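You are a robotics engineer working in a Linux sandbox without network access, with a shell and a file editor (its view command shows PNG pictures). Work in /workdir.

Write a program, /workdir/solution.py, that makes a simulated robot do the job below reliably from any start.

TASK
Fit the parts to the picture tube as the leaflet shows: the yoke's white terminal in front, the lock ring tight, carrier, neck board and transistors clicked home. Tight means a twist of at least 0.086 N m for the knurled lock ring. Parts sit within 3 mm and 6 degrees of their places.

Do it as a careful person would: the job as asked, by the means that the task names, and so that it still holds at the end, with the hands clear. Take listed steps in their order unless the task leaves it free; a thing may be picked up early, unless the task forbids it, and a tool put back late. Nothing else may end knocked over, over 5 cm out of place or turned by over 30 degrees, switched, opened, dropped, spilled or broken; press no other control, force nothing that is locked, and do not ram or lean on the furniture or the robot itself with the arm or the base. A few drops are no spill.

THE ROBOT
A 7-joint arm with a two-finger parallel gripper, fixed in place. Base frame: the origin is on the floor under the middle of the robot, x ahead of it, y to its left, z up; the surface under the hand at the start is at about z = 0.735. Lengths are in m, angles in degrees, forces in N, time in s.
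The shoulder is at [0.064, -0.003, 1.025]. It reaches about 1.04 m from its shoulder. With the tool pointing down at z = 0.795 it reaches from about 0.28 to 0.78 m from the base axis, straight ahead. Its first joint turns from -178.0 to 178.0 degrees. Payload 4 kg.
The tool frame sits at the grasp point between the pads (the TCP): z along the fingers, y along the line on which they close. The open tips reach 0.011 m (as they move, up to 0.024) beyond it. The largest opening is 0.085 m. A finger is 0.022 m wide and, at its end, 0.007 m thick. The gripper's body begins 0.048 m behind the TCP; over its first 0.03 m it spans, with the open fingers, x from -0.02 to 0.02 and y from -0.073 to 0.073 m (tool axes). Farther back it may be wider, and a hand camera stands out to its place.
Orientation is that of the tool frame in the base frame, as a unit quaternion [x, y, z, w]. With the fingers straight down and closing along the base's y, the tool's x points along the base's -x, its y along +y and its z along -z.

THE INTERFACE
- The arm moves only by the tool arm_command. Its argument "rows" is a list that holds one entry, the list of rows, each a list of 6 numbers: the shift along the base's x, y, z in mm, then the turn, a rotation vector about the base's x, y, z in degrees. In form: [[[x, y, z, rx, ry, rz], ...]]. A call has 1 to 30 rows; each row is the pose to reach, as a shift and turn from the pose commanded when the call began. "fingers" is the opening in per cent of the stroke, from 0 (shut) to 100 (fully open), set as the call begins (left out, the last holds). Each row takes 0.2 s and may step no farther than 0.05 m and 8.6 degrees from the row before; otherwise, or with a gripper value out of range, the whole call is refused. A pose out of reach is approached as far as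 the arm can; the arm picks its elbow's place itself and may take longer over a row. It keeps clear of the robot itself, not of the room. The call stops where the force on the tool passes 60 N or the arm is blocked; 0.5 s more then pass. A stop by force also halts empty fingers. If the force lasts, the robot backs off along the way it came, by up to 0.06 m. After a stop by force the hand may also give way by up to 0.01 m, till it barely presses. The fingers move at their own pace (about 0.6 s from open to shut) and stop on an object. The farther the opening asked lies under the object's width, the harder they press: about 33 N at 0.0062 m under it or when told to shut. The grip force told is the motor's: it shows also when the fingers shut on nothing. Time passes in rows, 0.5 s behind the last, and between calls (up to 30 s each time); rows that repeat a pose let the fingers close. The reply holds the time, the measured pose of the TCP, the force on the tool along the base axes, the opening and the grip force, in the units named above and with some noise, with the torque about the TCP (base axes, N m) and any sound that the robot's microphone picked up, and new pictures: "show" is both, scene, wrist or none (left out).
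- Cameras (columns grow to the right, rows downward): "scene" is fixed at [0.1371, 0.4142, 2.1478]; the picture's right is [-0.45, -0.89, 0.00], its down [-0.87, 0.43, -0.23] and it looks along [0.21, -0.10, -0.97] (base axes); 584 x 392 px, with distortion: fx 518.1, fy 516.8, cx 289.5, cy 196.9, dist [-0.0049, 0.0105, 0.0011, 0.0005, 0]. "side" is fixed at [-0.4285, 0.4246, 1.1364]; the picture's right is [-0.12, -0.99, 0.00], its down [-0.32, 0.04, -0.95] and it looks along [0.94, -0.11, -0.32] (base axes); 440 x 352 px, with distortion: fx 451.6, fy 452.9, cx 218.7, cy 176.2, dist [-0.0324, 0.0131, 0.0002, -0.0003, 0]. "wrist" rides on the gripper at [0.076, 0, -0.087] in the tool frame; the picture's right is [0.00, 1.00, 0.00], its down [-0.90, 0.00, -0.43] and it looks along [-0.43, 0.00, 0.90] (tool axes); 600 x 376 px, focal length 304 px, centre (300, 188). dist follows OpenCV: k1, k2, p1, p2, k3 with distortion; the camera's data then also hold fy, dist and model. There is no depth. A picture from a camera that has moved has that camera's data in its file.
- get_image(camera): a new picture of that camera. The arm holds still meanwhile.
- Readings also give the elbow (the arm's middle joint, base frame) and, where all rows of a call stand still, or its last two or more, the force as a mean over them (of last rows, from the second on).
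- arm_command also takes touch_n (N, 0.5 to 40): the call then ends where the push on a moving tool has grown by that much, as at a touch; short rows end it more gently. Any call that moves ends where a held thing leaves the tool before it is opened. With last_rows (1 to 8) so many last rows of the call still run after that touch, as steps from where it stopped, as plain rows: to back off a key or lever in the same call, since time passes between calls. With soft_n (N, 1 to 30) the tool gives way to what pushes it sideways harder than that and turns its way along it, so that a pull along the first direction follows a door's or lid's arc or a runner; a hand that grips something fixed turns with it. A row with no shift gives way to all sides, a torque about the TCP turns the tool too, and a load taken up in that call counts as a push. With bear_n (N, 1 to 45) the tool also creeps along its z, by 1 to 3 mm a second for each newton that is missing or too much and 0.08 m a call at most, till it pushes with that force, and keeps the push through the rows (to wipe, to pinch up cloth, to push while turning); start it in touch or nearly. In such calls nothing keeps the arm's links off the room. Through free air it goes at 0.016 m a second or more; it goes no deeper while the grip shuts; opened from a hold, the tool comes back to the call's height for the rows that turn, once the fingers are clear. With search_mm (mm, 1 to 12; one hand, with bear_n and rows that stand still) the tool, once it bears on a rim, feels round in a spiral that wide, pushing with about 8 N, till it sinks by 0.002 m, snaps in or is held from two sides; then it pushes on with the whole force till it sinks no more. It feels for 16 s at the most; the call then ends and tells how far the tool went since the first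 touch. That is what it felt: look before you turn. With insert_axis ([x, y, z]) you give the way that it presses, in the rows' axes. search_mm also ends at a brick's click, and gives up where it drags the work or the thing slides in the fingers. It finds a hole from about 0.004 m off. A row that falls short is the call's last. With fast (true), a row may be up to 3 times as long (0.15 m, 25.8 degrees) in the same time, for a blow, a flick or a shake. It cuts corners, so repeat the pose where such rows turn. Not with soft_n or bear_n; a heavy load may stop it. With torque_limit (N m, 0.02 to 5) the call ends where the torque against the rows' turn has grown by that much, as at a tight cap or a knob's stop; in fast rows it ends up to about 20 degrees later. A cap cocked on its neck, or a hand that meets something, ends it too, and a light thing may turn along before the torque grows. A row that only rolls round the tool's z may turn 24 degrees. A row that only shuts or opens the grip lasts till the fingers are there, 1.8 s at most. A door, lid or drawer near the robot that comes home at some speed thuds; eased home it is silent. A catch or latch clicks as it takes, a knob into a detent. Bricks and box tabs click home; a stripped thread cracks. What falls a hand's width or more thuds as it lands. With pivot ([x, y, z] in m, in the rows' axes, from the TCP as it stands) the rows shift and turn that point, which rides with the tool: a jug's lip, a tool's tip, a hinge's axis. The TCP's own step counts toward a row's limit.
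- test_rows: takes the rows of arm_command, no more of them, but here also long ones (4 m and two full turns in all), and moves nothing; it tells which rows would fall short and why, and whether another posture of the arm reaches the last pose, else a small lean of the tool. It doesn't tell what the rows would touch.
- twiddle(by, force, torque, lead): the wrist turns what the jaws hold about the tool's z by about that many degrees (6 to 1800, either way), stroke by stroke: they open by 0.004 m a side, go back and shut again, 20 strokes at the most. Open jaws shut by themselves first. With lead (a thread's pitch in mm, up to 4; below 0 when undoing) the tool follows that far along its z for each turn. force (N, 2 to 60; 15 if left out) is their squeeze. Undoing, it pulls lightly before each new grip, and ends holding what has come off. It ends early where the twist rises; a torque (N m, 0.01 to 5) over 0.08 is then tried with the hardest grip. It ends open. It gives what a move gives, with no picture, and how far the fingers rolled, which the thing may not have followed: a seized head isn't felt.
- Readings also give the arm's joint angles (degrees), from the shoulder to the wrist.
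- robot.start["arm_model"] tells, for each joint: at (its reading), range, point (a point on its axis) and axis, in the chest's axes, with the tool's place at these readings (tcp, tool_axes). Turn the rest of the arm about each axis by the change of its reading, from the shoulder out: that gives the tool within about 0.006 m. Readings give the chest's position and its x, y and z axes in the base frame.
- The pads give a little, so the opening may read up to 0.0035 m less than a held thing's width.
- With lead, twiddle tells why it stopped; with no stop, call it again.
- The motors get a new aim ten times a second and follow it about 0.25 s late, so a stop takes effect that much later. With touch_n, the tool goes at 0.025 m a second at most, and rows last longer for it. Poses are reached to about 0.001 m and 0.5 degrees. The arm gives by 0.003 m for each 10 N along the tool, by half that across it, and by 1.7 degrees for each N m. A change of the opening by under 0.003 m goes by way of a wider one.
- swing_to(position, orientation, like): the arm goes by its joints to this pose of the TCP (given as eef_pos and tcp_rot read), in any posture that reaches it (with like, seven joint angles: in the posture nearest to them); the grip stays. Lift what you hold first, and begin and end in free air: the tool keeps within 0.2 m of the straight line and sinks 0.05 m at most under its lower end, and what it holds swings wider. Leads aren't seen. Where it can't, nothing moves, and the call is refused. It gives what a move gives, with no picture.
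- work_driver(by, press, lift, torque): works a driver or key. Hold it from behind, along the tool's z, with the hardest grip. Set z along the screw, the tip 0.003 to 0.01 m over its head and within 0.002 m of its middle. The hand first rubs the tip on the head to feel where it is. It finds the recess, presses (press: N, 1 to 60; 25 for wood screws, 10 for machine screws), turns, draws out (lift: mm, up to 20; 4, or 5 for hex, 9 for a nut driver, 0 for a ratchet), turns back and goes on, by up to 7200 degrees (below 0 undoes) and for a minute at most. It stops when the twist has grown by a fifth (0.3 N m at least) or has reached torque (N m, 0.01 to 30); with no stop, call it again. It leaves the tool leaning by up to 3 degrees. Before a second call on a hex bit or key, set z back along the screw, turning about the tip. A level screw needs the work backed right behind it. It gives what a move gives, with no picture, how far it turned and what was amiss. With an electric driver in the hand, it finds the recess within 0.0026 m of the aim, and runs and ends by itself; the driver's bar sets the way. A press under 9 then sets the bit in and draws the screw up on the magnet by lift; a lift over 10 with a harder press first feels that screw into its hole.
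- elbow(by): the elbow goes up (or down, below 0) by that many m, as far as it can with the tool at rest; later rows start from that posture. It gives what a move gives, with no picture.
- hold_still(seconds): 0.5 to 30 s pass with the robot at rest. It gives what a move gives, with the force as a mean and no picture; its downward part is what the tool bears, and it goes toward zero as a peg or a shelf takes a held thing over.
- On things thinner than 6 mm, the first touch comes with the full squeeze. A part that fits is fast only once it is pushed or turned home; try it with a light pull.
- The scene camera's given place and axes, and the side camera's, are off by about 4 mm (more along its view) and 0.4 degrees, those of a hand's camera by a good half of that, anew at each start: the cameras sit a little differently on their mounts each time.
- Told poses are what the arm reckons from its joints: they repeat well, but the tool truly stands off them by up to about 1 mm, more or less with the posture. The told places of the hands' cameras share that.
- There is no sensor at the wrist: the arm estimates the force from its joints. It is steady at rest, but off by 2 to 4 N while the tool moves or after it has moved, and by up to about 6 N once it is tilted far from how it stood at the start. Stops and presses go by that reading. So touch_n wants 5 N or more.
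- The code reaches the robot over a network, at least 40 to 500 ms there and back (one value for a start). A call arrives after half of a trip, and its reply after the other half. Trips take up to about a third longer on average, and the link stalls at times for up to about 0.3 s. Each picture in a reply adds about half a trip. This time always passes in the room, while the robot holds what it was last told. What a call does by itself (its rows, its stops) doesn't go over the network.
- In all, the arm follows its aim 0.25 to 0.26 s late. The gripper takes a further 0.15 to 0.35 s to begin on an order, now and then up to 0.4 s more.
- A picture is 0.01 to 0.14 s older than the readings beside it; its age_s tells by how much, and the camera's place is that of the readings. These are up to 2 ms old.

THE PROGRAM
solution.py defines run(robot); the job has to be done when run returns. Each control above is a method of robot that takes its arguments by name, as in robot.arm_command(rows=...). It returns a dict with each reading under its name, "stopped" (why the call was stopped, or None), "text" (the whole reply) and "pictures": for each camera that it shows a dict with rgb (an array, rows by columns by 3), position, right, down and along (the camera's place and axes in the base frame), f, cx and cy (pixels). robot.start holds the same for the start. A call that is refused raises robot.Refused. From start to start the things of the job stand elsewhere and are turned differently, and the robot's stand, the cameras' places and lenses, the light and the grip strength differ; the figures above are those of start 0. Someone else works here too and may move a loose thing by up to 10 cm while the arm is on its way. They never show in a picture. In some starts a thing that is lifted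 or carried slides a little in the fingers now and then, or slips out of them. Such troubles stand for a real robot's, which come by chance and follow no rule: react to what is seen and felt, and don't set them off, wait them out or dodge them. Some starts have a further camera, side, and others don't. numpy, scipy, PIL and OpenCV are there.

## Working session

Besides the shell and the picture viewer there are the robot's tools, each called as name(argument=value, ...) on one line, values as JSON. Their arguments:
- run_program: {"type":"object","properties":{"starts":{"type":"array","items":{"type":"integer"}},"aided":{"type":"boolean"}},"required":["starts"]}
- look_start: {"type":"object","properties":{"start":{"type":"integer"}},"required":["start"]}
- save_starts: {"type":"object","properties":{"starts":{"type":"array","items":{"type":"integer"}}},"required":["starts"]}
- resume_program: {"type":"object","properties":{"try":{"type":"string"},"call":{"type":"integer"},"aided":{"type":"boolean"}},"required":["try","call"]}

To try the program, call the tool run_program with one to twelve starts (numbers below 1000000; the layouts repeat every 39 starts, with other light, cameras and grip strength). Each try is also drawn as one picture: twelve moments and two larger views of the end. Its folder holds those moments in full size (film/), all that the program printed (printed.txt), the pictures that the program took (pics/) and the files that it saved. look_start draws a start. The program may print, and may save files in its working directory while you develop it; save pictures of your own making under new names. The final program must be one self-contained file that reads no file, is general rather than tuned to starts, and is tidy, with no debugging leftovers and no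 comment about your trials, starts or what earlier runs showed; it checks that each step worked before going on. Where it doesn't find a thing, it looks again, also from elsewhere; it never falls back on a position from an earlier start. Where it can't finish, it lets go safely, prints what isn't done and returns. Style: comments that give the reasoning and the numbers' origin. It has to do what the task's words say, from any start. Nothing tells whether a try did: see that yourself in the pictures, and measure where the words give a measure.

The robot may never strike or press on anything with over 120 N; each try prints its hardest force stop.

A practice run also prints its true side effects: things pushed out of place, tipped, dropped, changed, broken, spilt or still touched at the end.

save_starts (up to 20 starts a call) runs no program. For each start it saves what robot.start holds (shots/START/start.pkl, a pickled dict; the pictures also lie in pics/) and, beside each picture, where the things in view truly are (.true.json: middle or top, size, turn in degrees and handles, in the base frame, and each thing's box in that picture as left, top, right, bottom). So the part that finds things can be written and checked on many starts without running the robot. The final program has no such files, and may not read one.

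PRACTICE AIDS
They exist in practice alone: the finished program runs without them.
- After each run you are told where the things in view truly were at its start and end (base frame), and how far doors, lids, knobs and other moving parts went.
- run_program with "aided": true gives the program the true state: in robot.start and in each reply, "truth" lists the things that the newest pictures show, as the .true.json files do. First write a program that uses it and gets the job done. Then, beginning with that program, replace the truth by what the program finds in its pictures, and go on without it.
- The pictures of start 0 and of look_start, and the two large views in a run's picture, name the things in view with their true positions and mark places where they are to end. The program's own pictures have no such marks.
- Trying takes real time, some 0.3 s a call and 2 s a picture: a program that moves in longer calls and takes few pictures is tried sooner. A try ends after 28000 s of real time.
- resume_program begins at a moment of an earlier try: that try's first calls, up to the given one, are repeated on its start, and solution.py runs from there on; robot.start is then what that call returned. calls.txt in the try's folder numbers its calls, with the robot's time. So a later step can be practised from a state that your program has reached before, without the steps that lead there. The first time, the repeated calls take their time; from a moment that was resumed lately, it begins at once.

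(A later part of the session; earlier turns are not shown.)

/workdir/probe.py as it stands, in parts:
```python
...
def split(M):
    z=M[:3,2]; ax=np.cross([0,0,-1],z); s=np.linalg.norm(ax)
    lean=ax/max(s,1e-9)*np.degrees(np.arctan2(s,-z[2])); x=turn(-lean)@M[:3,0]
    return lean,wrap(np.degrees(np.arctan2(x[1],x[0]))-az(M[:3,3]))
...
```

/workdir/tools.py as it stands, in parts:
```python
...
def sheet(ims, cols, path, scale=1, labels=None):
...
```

```bash
cd /workdir; ls; ls runs; grep -E "SLID|MOVED|moved on|LOST|lies|STOP|heard|posture|awkward" runs/010_start*/printed.txt | cut -c1-220 | head -150
```

```text
cal1.py
e1.py
e2.py
e3.py
e4.py
e5.py
e6.py
e7.py
explib.py
fitlib.py
m2.py
pics
probe.py
runs
shots
solution.py
start0
tmp
tools.py
v1.py
003_start5
004_start5
005_start5
006_start5
007_start5
008_start5
009_start5
010_start0
010_start1
010_start11
010_start12
010_start2
010_start20
010_start3
010_start8
runs/010_start0/printed.txt:posture [33.5, 28.7, -4.1, 65.8, 1.8, 85.7, 6.8]
runs/010_start0/printed.txt:      SLID 22.5 deflection yoke after 5.2 [ -0.9  -0.4  35.7 -90.1  -0.3] -> [ -0.4   0.6  37.9 -85.9   0.7] w 0.0461 at [  0.7  -0.7 977. ] 1
runs/010_start0/printed.txt:      MOVED 32.9 deflection yoke (array([ -0.,  -0., 867.]), 4.0) [  0.7   0.7 861. ] 4.0 0 tool [ -0.4  -0.4 904.8]
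runs/010_start0/printed.txt:      SLID 51.9 yoke clamp after 6.4 [  -4.1   -0.2   20.8 -180.    -0.3] -> [ -4.3   0.2  19.4 179.7   3.7] w 0.0325 at [ 156.9    4.2 1002. ] 4
runs/010_start0/printed.txt:      SLID 52.8 yoke clamp after 7.3 [ -4.3   0.2  19.4 179.7   3.7] -> [  -4.9   -0.    19.  -179.8    3.7] w 0.0325 at [ 154.9    0.6 1011. ] 4
runs/010_start0/printed.txt:      86.1 heard: snap
runs/010_start0/printed.txt:      SLID 174.9 red magnet ring after 5.2 [  0.6   0.5  19.  -89.8  -0.2] -> [ -0.5   0.1  19.4 -78.8  -0.3] w 0.0412 at [ -0.  -0. 958.] 0
runs/010_start1/printed.txt:posture [38.2, 28.1, -1.2, 66.7, 0.5, 85.2, 5.7]
runs/010_start1/printed.txt:      MOVED 30.4 deflection yoke (array([  0.,   0., 869.]), 0.0) [  0.   0. 861.] 0.0 0 tool [  0.2  -0.2 904.8]
runs/010_start1/printed.txt:      83.0 heard: snap
runs/010_start1/printed.txt:      SLID 124.5 black magnet ring after 5.5 [  0.6  -0.1  19.  -89.9  -0.1] -> [  0.5   0.3  19.5 -81.9  -0.1] w 0.0415 at [  0.7   0.7 957. ] 0
runs/010_start1/printed.txt:      SLID 273.2 blue magnet ring after 1.2 [ -0.5   0.2  18.7 -89.8  -0.3] -> [  0.2  -0.1  20.  -77.8  -0.3] w 0.0411 at [-380.4   33.9  815. ] 0
runs/010_start11/printed.txt:posture [43.0, 35.1, -0.2, 54.9, -0.1, 89.9, 1.7]
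runs/010_start11/printed.txt:      MOVED 31.1 deflection yoke (array([ -0.,  -0., 869.]), 0.0) [ -0.7  -0.7 861. ] 0.0 0 tool [  0.8  -0.4 904.9]
runs/010_start11/printed.txt:      85.6 heard: snap
runs/010_start11/printed.txt:      SLID 273.6 blue magnet ring after 1.2 [  0.6   0.1  18.8 -90.2  -0.2] -> [  2.5   4.6  70.8 -99.2  25.8] w 0.0313 at [-374.8   36.8  764. ] 26
runs/010_start11/printed.txt:      274.7 STOP stopped in row 3: the held thing left the tool; the commanded pose is now the measured one w 0.0
runs/010_start11/printed.txt:      SLID 274.7 blue magnet ring after 2.3 [  2.5   4.6  70.8 -99.2  25.8] -> [  3.1 -19.6  89.2 -99.   25.6] w 0.0 at [-374.8   36.8  764. ] 26
runs/010_start11/printed.txt:blue magnet ring LOST
runs/010_start11/printed.txt:      SLID 276.3 blue magnet ring after 3.9 [  3.1 -19.6  89.2 -99.   25.6] -> [  6.  -15.8  87.8 -99.2  25.7] w 0.0 at [-374.8   36.8  764. ] 26
runs/010_start11/printed.txt:      lies [(array([ -0.,  -0., 914.]), 0.0, 0), (array([-374.8,   36.8,  764. ]), -9.0, 26)]
runs/010_start11/printed.txt:blue magnet ring awkward [-374.8   36.8  764. ] 26
runs/010_start11/printed.txt:      SLID 305.4 knurled lock ring after 14.4 [  3.9   1.2  17.9 -65.9   0.8] -> [  3.7   1.   17.5 -73.3  11.5] w 0.0399 at [  0.7   2.1 936. ] 12
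runs/010_start11/printed.txt:      MOVED 369.7 knurled lock ring (array([  0.7,   2.1, 936. ]), 17.0) [ -0.  -0. 929.] 188.0 0 tool [ -0.1  -0.2 950. ]
runs/010_start11/printed.txt:neck board awkward [364.9  45.3 757. ] 0
runs/010_start12/printed.txt:posture [46.8, 36.5, -1.0, 52.4, 0.6, 91.0, -2.4]
runs/010_start12/printed.txt:      MOVED 31.2 deflection yoke (array([  0.,   0., 869.]), 0.0) [  0.   0. 861.] 0.0 0 tool [  0.3  -0.3 904.7]
runs/010_start12/printed.txt:      SLID 51.2 yoke clamp after 6.4 [ -4.3  -0.3  20.6 179.8  -0.6] -> [  -3.6   -0.2   21.1 -179.7   -0.5] w 0.0324 at [210.7 -42.4 960. ] 0
runs/010_start12/printed.txt:      92.0 heard: snap
runs/010_start12/printed.txt:blue magnet ring awkward [-380.4   35.4  765. ] 0
runs/010_start2/printed.txt:posture [40.0, 29.0, -3.3, 65.3, 1.5, 85.9, 2.2]
runs/010_start2/printed.txt:      MOVED 34.6 deflection yoke (array([ -0.,  -0., 869.]), 0.0) [ -0.  -0. 861.] 0.0 0 tool [ -0.1  -0.2 905.1]
runs/010_start2/printed.txt:      87.8 heard: snap
runs/010_start20/printed.txt:posture [42.0, 27.4, 0.3, 67.9, -0.1, 84.8, 3.5]
runs/010_start20/printed.txt:      MOVED 28.7 deflection yoke (array([  0.,   0., 868.]), 0.0) [  0.7  -0.7 861. ] 0.0 0 tool [ -0.1   0.1 905.3]
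runs/010_start20/printed.txt:      80.7 heard: snap
runs/010_start3/printed.txt:posture [38.3, 28.2, -1.4, 66.7, 0.5, 85.3, 5.5]
runs/010_start3/printed.txt:      SLID 24.8 deflection yoke after 5.5 [ -0.4  -0.3  36.1 -90.   -0.3] -> [ -0.2  -0.5  43.  -84.8   0.8] w 0.0416 at [  0.   0. 972.] 1
runs/010_start3/printed.txt:deflection yoke LOST
runs/010_start3/printed.txt:      lies [(array([  0.,   0., 973.]), 5.0, 1)]
runs/010_start3/printed.txt:      MOVED 29.7 deflection yoke (array([  0.,   0., 973.]), 5.0) [  0.   0. 861.] 12.0 0 tool [ 230.4    0.  1000. ]
runs/010_start3/printed.txt:      SLID 50.0 yoke clamp after 6.8 [  -4.2   -0.1   21.  -180.    -0.4] -> [ -3.1  -0.3  20.1 179.7   0.7] w 0.0324 at [184.6 -33.2 973. ] 1
runs/010_start3/printed.txt:      SLID 51.9 yoke clamp after 8.7 [ -3.1  -0.3  20.1 179.7   0.7] -> [  -3.1    0.5   20.1 -179.8    0.7] w 0.0324 at [ 153.4    0.7 1010. ] 1
runs/010_start3/printed.txt:      SLID 82.6 ring carrier after 3.5 [ -0.2  -1.2  30.9 -53.8  -0.3] -> [  0.3  -0.5  30.4 -47.7  -0.3] w 0.0284 at [ 149.2    0.7 1000. ] 0
runs/010_start3/printed.txt:      91.1 heard: snap
runs/010_start3/printed.txt:      SLID 210.2 red magnet ring after 6.1 [ -0.   -0.2  19.4 -90.   -0.2] -> [  1.4  -0.7  20.2 -90.   -0.3] w 0.042 at [  0.    1.4 957. ] 0
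runs/010_start8/printed.txt:posture [-17.3, 20.3, -11.8, 79.4, 3.9, 80.6, 5.5]
runs/010_start8/printed.txt:      MOVED 36.9 deflection yoke (array([ -0.,   0., 869.]), 0.0) [  1.   0. 861.] 0.0 0 tool [  0.4   0.2 905.4]
runs/010_start8/printed.txt:      SLID 52.3 yoke clamp after 1.5 [  -4.5    0.6   21.2 -179.9    0.5] -> [ -4.7   0.4  21.3 179.9   0.9] w 0.0323 at [170.  75. 801.] 1
runs/010_start8/printed.txt:      95.3 heard: snap
runs/010_start8/printed.txt:      SLID 223.8 red magnet ring after 6.4 [ -0.6   0.1  19.4 -90.3  -0.3] -> [  -0.8    0.1   20.4 -104.3   -0.3] w 0.0403 at [ -0.   0. 957.] 0
runs/010_start8/printed.txt:      SLID 231.0 red magnet ring after 13.6 [  -0.8    0.1   20.4 -104.3   -0.3] -> [  -0.1    0.    20.1 -111.3   -0.3] w 0.0403 at [ -0.   0. 912.] 0
runs/010_start8/printed.txt:      SLID 272.1 blue magnet ring after 3.6 [ -0.5  -0.   19.1 -90.   -0.3] -> [ -0.9  -0.3  19.9 -73.   -0.3] w 0.04 at [-150.   -1. 1011.] 0
runs/010_start8/printed.txt:      SLID 467.5 green gun transistor after 3.2 [  0.1  -0.2  22.3 179.6  -0.1] -> [   0.4   -0.1   22.7 -179.8   -0.3] w 0.012 at [262. -58. 906.] 0
runs/010_start8/printed.txt:green gun transistor LOST
runs/010_start8/printed.txt:      lies [(array([263., -58., 906.]), 0.0, 0)]
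runs/010_start8/printed.txt:      471.1 heard: thud
runs/010_start8/printed.txt:      MOVED 471.1 green gun transistor (array([263., -58., 906.]), 0.0) [264. -61. 759.] 1.0 0 tool [263.3 -59.9 950.7]
runs/010_start8/printed.txt:green gun transistor LOST
runs/010_start8/printed.txt:      lies [(array([231., -45., 866.]), 1.0, 0)]
runs/010_start8/printed.txt:      486.0 heard: thud
runs/010_start8/printed.txt:      MOVED 486.0 green gun transistor (array([231., -45., 866.]), 1.0) [258. -46. 753.] 188.0 90 tool [230.8 -46.3 925.5]
```

```bash
cd /workdir; cat probe.py; cat tools.py; cat fitlib.py
```

```text
import numpy as np
from scipy.spatial.transform import Rotation as Rot
np.set_printoptions(suppress=True,precision=1,linewidth=200)
def pose(p=(0,0,0),R=np.eye(3)):
    M=np.eye(4); M[:3,:3]=R; M[:3,3]=p; return M
def turn(v): return Rot.from_rotvec(v,degrees=True).as_matrix()
def rv(R): return Rot.from_matrix(R).as_rotvec(degrees=True)
DOWN=np.diag([1.,-1,-1])   # camera toward +x
SH=np.array([60,0,1025.])
def wrap(a): return (a+180)%360-180
def az(p): return np.degrees(np.arctan2(p[1]-SH[1],p[0]-SH[0]))
def reach(M): return np.linalg.norm(M[:3,3]-310*M[:3,2]-SH)
def split(M):
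    z=M[:3,2]; ax=np.cross([0,0,-1],z); s=np.linalg.norm(ax)
    lean=ax/max(s,1e-9)*np.degrees(np.arctan2(s,-z[2])); x=turn(-lean)@M[:3,0]
    return lean,wrap(np.degrees(np.arctan2(x[1],x[0]))-az(M[:3,3]))
def join(p,lean,roll): return pose(p,turn(lean)@turn([0,0,roll+az(p)])@DOWN)
def within(M):
    a=np.radians(az(M[:3,3])); M=M.copy()
    for _ in range(80):
        if reach(M)<=715: break
        M[:3,:3]=turn(0.5*np.array([np.sin(a),-np.cos(a),0]))@M[:3,:3]
    return M
class Arm:
    def __init__(s,r): s.r=r; s.note(r.start); s.aim=s.pose.copy(); s.watch=None
    def note(s,rep):
        s.rep=rep; s.pose=pose(np.array(rep['eef_pos'])*1000,Rot.from_quat(rep['tcp_rot']).as_matrix())
        for l in rep['text'].split('\n'):
            if l.startswith('heard') or 'out of reach' in l: print('     ',rep['t'],l[:150])
        if rep['stopped'] and 'changed by as much' not in rep['stopped']: print('     ',rep['t'],'STOP',rep['stopped'][:150],'w',rep['width'])
        if getattr(s,'watch',None): s.watch()
    def send(s,P,**kw):
        while P:
            n=1
            while n<min(30,len(P)) and np.linalg.norm(rv(P[n][:3,:3]@s.aim[:3,:3].T))<160: n+=1
            rows=[[*map(float,M[:3,3]-s.aim[:3,3]),*map(float,rv(M[:3,:3]@s.aim[:3,:3].T))] for M in P[:n]]
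            s.aim=P[n-1].copy(); P=P[n:]
            s.note(s.r.arm_command(rows=[rows],**{k:v for k,v in kw.items() if k!='show' or not P}))
            if s.rep['stopped'] or 'out of reach' in s.rep['text']: s.aim=s.pose.copy(); return False
        return True
    def line(s,A,B,step=40):
        (l0,r0),(l1,r1)=split(A),split(B)
        n=int(np.ceil(max(np.linalg.norm(B[:3,3]-A[:3,3])/step,(abs(r1-r0)+np.linalg.norm(l1-l0)+abs(az(A[:3,3])-az(B[:3,3])))/7,1)))
        return [join(A[:3,3]+(B[:3,3]-A[:3,3])*t,l0+(l1-l0)*t,r0+(r1-r0)*t) for t in np.arange(1,n+1)/n]
    def go(s,*W,step=40,**kw):
        P=[];A=s.aim
        for B in W: P+=[within(M) for M in s.line(A,B,step)]; A=B
        return s.send(P+[P[-1]],**kw)
    def settle(s,M):
        for k in range(3):
            e=M[:3,3]-s.pose[:3,3]
            if np.linalg.norm(e[:2])<0.4: break
            N=s.aim.copy(); N[:3,3]+=0.7*e; s.send([N,N])
    def down(s,d,n,step=2,**kw):
        k=int(np.ceil(d/step)); return s.send([pose([0,0,-d*(i+1)/k])@s.aim for i in range(k)],touch_n=n,**kw)
    def grip(s,w,**kw): s.send([s.aim]*4,fingers=w/0.85,**kw)
def up(M,z): M=M.copy(); M[2,3]=z; return M
EXT=lambda w:np.interp(w,[0,12,28,42,52,66,85],[24.1,24.3,23.9,22.6,20.6,17.7,11.3])
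def run(robot):
    A=Arm(robot)
    T0=robot.start['truth']; tb=T0[0]; ty=tb['yaw']
    TF=pose([*np.array(tb['centre'][:2])*1000,0],turn([0,0,ty])); loc=lambda c:(np.linalg.inv(TF)@[*np.array(c)*1000,1])[:3]
    at=lambda x,y,z,h:TF@pose([x,y,z],turn([0,0,90+h])@DOWN)
    H=at(0,0,1060,0)
    A.note(robot.swing_to(position=list(H[:3,3]/1000),orientation=list(Rot.from_matrix(H[:3,:3]).as_quat()),like=[az(H[:3,3]),30,0,65,0,85,0])); A.aim=A.pose.copy()
    print('posture',A.rep['joint angles'])
    jobs=[('deflection yoke',46,37,838,[0]),('yoke clamp',32,2,884,[90,-90]),('ring carrier',29,28,894,[0])]
    jobs+=[(n,42,-1.5,898+3*i,[0]) for i,n in enumerate(['black magnet ring']*2+['white spacer ring']+['red magnet ring']*2+['white spacer ring']+['blue magnet ring']*2)]
    jobs+=[('knurled lock ring',42,2,928,[0]),('neck board',52,4,942,[90,-90]),('red gun transistor',12,12,954.5,[90]),('green gun transistor',12,12,954.5,[90]),('blue gun transistor',12,12,954.5,[90])]
    known={}
    def things(): return A.rep.get('truth',[])
    def watch():
        for t in things():
            if 'magnet' in t['name'] or 'spacer' in t['name']: continue
            c=loc(t['centre'])
            if t['name'] in known and t['name']!=st['held'] and np.linalg.norm(known[t['name']][0]-c)>6: print('      MOVED',A.rep['t'],t['name'],known[t['name']],c,t['yaw']-ty,t['tilt'],'tool',loc(A.pose[:3,3]/1000))
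            known[t['name']]=(c,t['yaw']-ty)
        if st['held']:
            L=[t for t in things() if t['name']==st['held']]
            if L:
                t=min(L,key=lambda t:np.linalg.norm(np.array(t['centre'])*1000-A.pose[:3,3]))
                q=(np.linalg.inv(A.pose)@[*np.array(t['centre'])*1000,1])[:3]
                x=A.pose[:3,0]; q=np.r_[q,wrap(t['yaw']-np.degrees(np.arctan2(x[1],x[0]))),t['tilt']-np.linalg.norm(split(A.pose)[0])]
                if st['q'] is not None and (np.linalg.norm((q-st['q'])[:3])>1.6 or np.abs(q-st['q'])[3:].max()>2.2):
                    print('      SLID',A.rep['t'],st['held'],'after',round(A.rep['t']-st['t'],1),st['q'],'->',q,'w',A.rep['width'],'at',loc(t['centre']),t['tilt']); st['q']=q
                if st['q'] is None: st['q']=q
    st=dict(held=None,q=None); A.watch=watch
    for name,w,tip,seat,hs in jobs:
        side=-1 if 'magnet' in name or 'spacer' in name else 1
        for attempt in range(2):
            A.go(up(A.aim,1030),at(side*(170 if side<0 else 230),0,1000,0),fingers=min(100,(w+13)/0.85),show='wrist' if side<0 else 'none')
            if side>0: A.note(robot.arm_command(rows=[[[0]*6]],show='wrist'))
            L=[t for t in things() if t['name']==name and t['centre'][2]<0.83]
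            if not L and attempt==0: L=[t for t in T0 if t['name']==name and side>0]
            if not L: print(name,'not seen'); break
            t=L[0]; ok=False
            for k in range(3):
                c=np.array(t['centre'])*1000; foot=t['foot_top_z'][0]*1000
                if 'clamp' in name: c-=turn([0,0,t['yaw']])@[3.8,0,0]
                opts=[(h,pose([*c[:2],foot+tip+EXT(w)],turn([0,0,t['yaw']+90+h])@DOWN)) for h in hs]
                h,G=min(opts,key=lambda o:abs(split(o[1])[1]))
                if 'lock' in name or 'carrier' in name or 'spacer' in name: G=join(G[:3,3],np.zeros(3),0)
                if reach(G)>714 or t['tilt']>5: print(name,'awkward',loc(t['centre']),t['tilt']); break
                A.go(up(G,max(G[2,3]+70,min(A.aim[2,3],900))),up(G,G[2,3]+35),show='wrist')
                L=[u for u in things() if u['name']==name]
                if not L: print(name,'gone'); break
                u=min(L,key=lambda u:np.linalg.norm(np.array(u['centre'])-t['centre']))
                if np.linalg.norm(np.array(u['centre'])-t['centre'])<0.003: ok=True; break
                print('      moved on the way',name,loc(t['centre']),loc(u['centre']),u['yaw']-t['yaw']); t=u
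            if not ok: break
            A.down(35,8,step=3); A.grip(0)
            if abs(A.rep['width']*1000-w)>2: print(name,'bad width',A.rep['width']); A.grip(w+13); continue
            st.update(held=name,q=None,t=A.rep['t']); watch()
            dx={'red g':-22,'blue ':22}.get(name[:5],0) if 'gun' in name else 0; dy=-6 if 'gun' in name else 0
            E=at(dx,dy,max(seat+tip+EXT(w),905),h); z0=(966 if 'gun' in name else 956)+tip+EXT(w)
            ok=A.go(up(G,G[2,3]+50)) and A.go(up(at(side*150,0,1030,h),1030)) and A.go(up(E,1030),up(E,z0),show='wrist')
            if not ok or A.rep['width']*1000<w-3:
                print(name,'LOST'); A.note(robot.arm_command(rows=[[[0]*6]*5],show='both')); st['held']=None
                print('      lies',[(loc(t['centre']),t['yaw']-ty,t['tilt']) for t in things() if t['name']==name]); continue
            A.settle(up(E,z0)); A.down(z0-E[2,3]+(4 if seat>890 and w!=42 else 0),10,step=max(1,(z0-E[2,3])/25))
            short=A.pose[2,3]-E[2,3]; st['held']=None
            if 'lock' in name:
                A.note(robot.twiddle(by=1440,force=15,torque=0.12,lead=2)); A.aim=A.pose.copy()
            else: A.grip(w+9)
            print(name,'put, short',round(short,1),A.rep['t']); break
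    A.go(up(A.aim,1030))
import numpy as np, cv2, pickle, json, glob
from PIL import Image
def sheet(ims, cols, path, scale=1, labels=None):
    ims=[cv2.resize(i,None,fx=scale,fy=scale,interpolation=cv2.INTER_CUBIC if scale>1 else cv2.INTER_AREA) if scale!=1 else i for i in ims]
    h=max(i.shape[0] for i in ims); w=max(i.shape[1] for i in ims)
    rows=(len(ims)+cols-1)//cols
    S=np.zeros((rows*h,cols*w,3),np.uint8)
    for k,i in enumerate(ims):
        if i.ndim==2: i=np.dstack([i]*3)
        i=np.ascontiguousarray(i).copy()
        if labels is not None: cv2.putText(i,str(labels[k]),(3,14),cv2.FONT_HERSHEY_SIMPLEX,0.5,(255,255,0),1,cv2.LINE_AA)
        S[k//cols*h:k//cols*h+i.shape[0],k%cols*w:k%cols*w+i.shape[1]]=i
    Image.fromarray(S).save(path)
def start(n): return pickle.load(open(f'/workdir/shots/{n}/start.pkl','rb'))
def truth(n,cam='scene'): return json.load(open(f'/workdir/shots/{n}/pics/000_{cam}.true.json'))['things']
def ray(p,uv):
    uv=np.asarray(uv,float).reshape(-1,2)
    K=np.array([[p['f'],0,p['cx']],[0,p.get('fy',p['f']),p['cy']],[0,0,1]])
    n=cv2.undistortPoints(uv.reshape(-1,1,2),K,np.asarray(p.get('dist',np.zeros(5)),float)).reshape(-1,2)
    d=n[:,:1]*np.asarray(p['right'])+n[:,1:]*np.asarray(p['down'])+np.asarray(p['along'])
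    return d/np.linalg.norm(d,axis=1,keepdims=True)
def proj(p,X):
    X=np.asarray(X,float); sh=X.shape[:-1]; X=X.reshape(-1,3)-np.asarray(p['position'])
    z=X@np.asarray(p['along']); x=X@np.asarray(p['right'])/z; y=X@np.asarray(p['down'])/z
    if 'dist' in p:
        k1,k2,p1,p2,k3=p['dist']; r=x*x+y*y; c=1+k1*r+k2*r*r+k3*r**3
        x,y=x*c+2*p1*x*y+p2*(r+2*x*x),y*c+p1*(r+2*y*y)+2*p2*x*y
    return np.stack([x*p['f']+p['cx'],y*p.get('fy',p['f'])+p['cy']],-1).reshape(*sh,2)
def tri(obs):
    A=np.zeros((3,3));b=np.zeros(3)
    for p,uv in obs:
        d=ray(p,uv)[0]; M=np.eye(3)-np.outer(d,d); A+=M; b+=M@np.asarray(p['position'])
    return np.linalg.solve(A,b)
def onz(p,uv,z):
    d=ray(p,uv); o=np.asarray(p['position'])
    return o+d*((z-o[2])/d[:,2:3])
def tube(n):
    tb=[x for x in truth(n) if x['name']=='picture tube'][0]
    a=np.radians(tb['yaw'])
    return np.array([*tb['centre'][:2],0]),np.array([[np.cos(a),-np.sin(a),0],[np.sin(a),np.cos(a),0],[0,0,1]])
def loadpic(path):
    p=json.load(open(path.replace('.png','.json'))); p={k:(np.array(v) if isinstance(v,list) else v) for k,v in p.items()}
    p['rgb']=np.array(Image.open(path).convert('RGB')); return p
import numpy as np, cv2
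from scipy.spatial.transform import Rotation as Rot
from scipy.optimize import least_squares
from scipy.ndimage import map_coordinates
from tools import *
class V:
    def __init__(s,p):
        s.rgb=p['rgb']; s.f=p['f']; s.c=np.array([p['cx']-0.5,p['cy']-0.5])
        s.o0=np.array(p['position'],float); M=np.stack([p['right'],p['down'],p['along']],1).astype(float)
        u,_,vt=np.linalg.svd(M); s.R0=u@vt
        s.img=cv2.GaussianBlur(np.sqrt(s.rgb.astype(np.float32)+4)*16,(0,0),0.7)
        s.set(np.zeros(6))
    def set(s,c):
        s.o=s.o0+s.R0@c[:3]; s.R=s.R0@Rot.from_rotvec(c[3:]).as_matrix()
    def proj(s,X):
        q=(np.asarray(X)-s.o)@s.R
        return q[...,:2]/q[...,2:]*s.f+s.c
    def ray(s,uv):
        n=(np.asarray(uv,float)-s.c)/s.f
        return np.concatenate([n,np.ones(n.shape[:-1]+(1,))],-1)@s.R.T
    def onz(s,uv,z):
        d=s.ray(uv); return s.o+d*((z-s.o[2])/d[...,2:])
    def edges(s,X,T,reach):
        uv=s.proj(X); t=s.proj(X+T*1e-4)-uv; t/=np.linalg.norm(t,axis=1,keepdims=True)+1e-12
        n=np.stack([t[:,1],-t[:,0]],1)
        k=np.arange(-reach-1,reach+1.01,0.5)
        P=(uv[:,None]+k[None,:,None]*n[:,None]).astype(np.float32)
        pr=sum(cv2.remap(s.img,P[...,0]+np.float32(a)*t[:,:1].astype(np.float32),P[...,1]+np.float32(a)*t[:,1:].astype(np.float32),cv2.INTER_CUBIC) for a in(-1,0,1))/3
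        g=np.linalg.norm(pr[:,2:]-pr[:,:-2],axis=2); k=k[1:-1]
        j=np.clip(g.argmax(1),1,len(k)-2); i=np.arange(len(uv))
        a,b,c=g[i,j-1],g[i,j],g[i,j+1]
        off=k[j]+0.5*np.clip(0.5*(a-c)/np.minimum(a-2*b+c,-1e-6),-1,1)
        h,w=s.rgb.shape[:2]
        ok=(b>=a)&(b>=c)&(b>5)&(uv[:,0]>4)&(uv[:,0]<w-5)&(uv[:,1]>4)&(uv[:,1]<h-5)
        return uv+off[:,None]*n,n,ok,b
    def top(s,cen,R,z,half=0.04,res=0.0001):
        g=np.arange(-half,half,res); x,y=np.meshgrid(g,-g)
        X=np.stack([x,y,0*x],-1)@R.T+[cen[0],cen[1],z]
        uv=s.proj(X).astype(np.float32)
        return cv2.remap(s.rgb,uv[...,0],uv[...,1],cv2.INTER_CUBIC)
def circ(n=72):
    a=np.arange(n)*2*np.pi/n
    return np.stack([np.cos(a),np.sin(a),0*a],1),np.stack([-np.sin(a),np.cos(a),0*a],1)
def grid(im,half,res,step=0.005):
    im=im.copy(); n=im.shape[0]
    for v in np.arange(-half,half+1e-9,step):
        k=int(round((v+half)/res))
        cv2.line(im,(k,0),(k,8),(255,255,0),1); cv2.line(im,(0,k),(8,k),(255,255,0),1)
        for u in np.arange(-half,half+1e-9,step):
            cv2.circle(im,(k,int(round((u+half)/res))),1,(0,255,255) if abs(u)>1e-6 and abs(v)>1e-6 else (255,0,255),-1)
    return im
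```

```bash
cd /workdir; nproc; free -g; python -c "import cv2,scipy,numpy;print(cv2.__version__,scipy.__version__,numpy.__version__)"; ls runs/010_start0 runs/010_start0/pics | head -120; tail -30 runs/010_start0/printed.txt | cut -c1-200
```

```text
2
               total        used        free      shared  buff/cache   available
Mem:               3           0           3           0           0           3
Swap:              0           0           0
4.12.0 1.16.1 2.3.5
runs/010_start0:
calls.txt
film
film.png
pics
printed.txt
solution.py

runs/010_start0/pics:
000_scene.json
000_scene.png
000_side.json
000_side.png
000_wrist.json
000_wrist.png
004_wrist.json
004_wrist.png
005_wrist.json
005_wrist.png
012_wrist.json
012_wrist.png
021_wrist.json
021_wrist.png
023_wrist.json
023_wrist.png
031_wrist.json
031_wrist.png
037_wrist.json
037_wrist.png
038_wrist.json
038_wrist.png
045_wrist.json
045_wrist.png
049_wrist.json
049_wrist.png
050_wrist.json
050_wrist.png
057_wrist.json
057_wrist.png
065_wrist.json
065_wrist.png
066_wrist.json
066_wrist.png
073_wrist.json
073_wrist.png
077_wrist.json
077_wrist.png
078_wrist.json
078_wrist.png
084_wrist.json
084_wrist.png
089_wrist.json
089_wrist.png
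091_wrist.json
091_wrist.png
097_wrist.json
097_wrist.png
104_wrist.json
104_wrist.png
105_wrist.json
105_wrist.png
111_wrist.json
111_wrist.png
116_wrist.json
116_wrist.png
117_wrist.json
117_wrist.png
123_wrist.json
123_wrist.png
127_wrist.json
127_wrist.png
128_wrist.json
128_wrist.png
134_wrist.json
134_wrist.png
137_wrist.json
137_wrist.png
138_wrist.json
138_wrist.png
144_wrist.json
144_wrist.png
150_wrist.json
150_wrist.png
151_wrist.json
151_wrist.png
157_wrist.json
157_wrist.png
162_wrist.json
162_wrist.png
168_wrist.json
168_wrist.png
175_wrist.json
175_wrist.png
176_wrist.json
176_wrist.png
181_wrist.json
181_wrist.png
182_wrist.json
182_wrist.png
188_wrist.json
188_wrist.png
189_wrist.json
189_wrist.png
194_wrist.json
194_wrist.png
195_wrist.json
195_wrist.png
200_wrist.json
200_wrist.png
black magnet ring put, short 0.8 136.3
white spacer ring put, short 0.5 160.4
      SLID 174.9 red magnet ring after 5.2 [  0.6   0.5  19.  -89.8  -0.2] -> [ -0.5   0.1  19.4 -78.8  -0.3] w 0.0412 at [ -0.  -0. 958.] 0
red magnet ring put, short 1.3 185.3
red magnet ring put, short -0.2 209.4
white spacer ring put, short 1.3 231.7
blue magnet ring put, short -0.2 253.8
blue magnet ring put, short 0.4 277.8
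knurled lock ring put, short 0.2 365.6
      367.7 out of reach, approached as far as the arm can: row 7 (row 7: joint 6, 7 at its end (1 is at the shoulder); short by 0.004 m and 3.0 degrees)
      369.4 out of reach, approached as far as the arm can: row 1 (row 1: joint 6, 7 at its end (1 is at the shoulder); short by 0.01 m and 7.0 degrees)
neck board bad width 0.0
      378.2 out of reach, approached as far as the arm can: row 3 (row 3: joint 6, 7 at its end (1 is at the shoulder); short by 0.01 m and 7.0 degrees)
      379.8 out of reach, approached as far as the arm can: row 1 (row 1: joint 6, 7 at its end (1 is at the shoulder); short by 0.011 m and 7.0 degrees)
neck board bad width 0.0
      388.1 out of reach, approached as far as the arm can: row 2 (row 2: joint 6, 7 at its end (1 is at the shoulder); short by 0.01 m and 7.0 degrees)
      390.0 out of reach, approached as far as the arm can: row 2 (row 2: joint 6, 7 at its end (1 is at the shoulder); short by 0.009 m and 2.0 degrees)
red gun transistor bad width 0.0
      397.9 out of reach, approached as far as the arm can: row 2 (row 2: joint 6, 7 at its end (1 is at the shoulder); short by 0.019 m and 0.0 degrees)
      399.5 out of reach, approached as far as the arm can: row 1 (row 1: joint 6, 7 at its end (1 is at the shoulder); short by 0.011 m and 2.0 degrees)
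red gun transistor bad width 0.0
      407.2 out of reach, approached as far as the arm can: row 2 (row 2: joint 6, 7 at its end (1 is at the shoulder); short by 0.02 m and 0.0 degrees)
      409.6 out of reach, approached as far as the arm can: row 5 (row 5: joint 6, 7 at its end (1 is at the shoulder); short by 0.039 m and 4.0 degrees)
green gun transistor bad width 0.0
      417.3 out of reach, approached as far as the arm can: row 2 (row 2: joint 6, 7 at its end (1 is at the shoulder); short by 0.03 m and 0.0 degrees)
      419.0 out of reach, approached as far as the arm can: row 1 (row 1: joint 6, 7 at its end (1 is at the shoulder); short by 0.01 m and 1.0 degrees)
green gun transistor bad width 0.0
      426.6 out of reach, approached as far as the arm can: row 2 (row 2: joint 6, 7 at its end (1 is at the shoulder); short by 0.02 m and 1.0 degrees)
blue gun transistor not seen
      428.3 out of reach, approached as far as the arm can: row 1 (row 1: joint 6, 7 at its end (1 is at the shoulder); short by 0.019 m and 0.0 degrees)
```

View /workdir/start0/pics/000_scene.png

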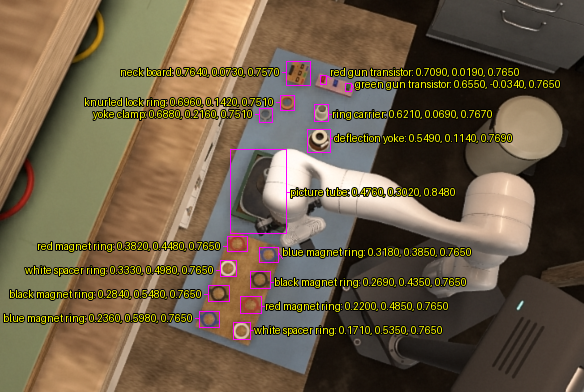

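```bash
cd /workdir; python -c "
from tools import *
import glob
fs=sorted(glob.glob('runs/010_start8/pics/*_wrist.png'))
print(len(fs))
ims=[np.array(Image.open(f).convert('RGB')) for f in fs]
sheet(ims[:12],3,'tmp/a.png',1,[f.split('/')[-1][:3] for f in fs[:12]])
sheet(ims[-15:-3],3,'tmp/b.png',1,[f.split('/')[-1][:3] for f in fs[-15:-3]])
"
```

```text
50
```

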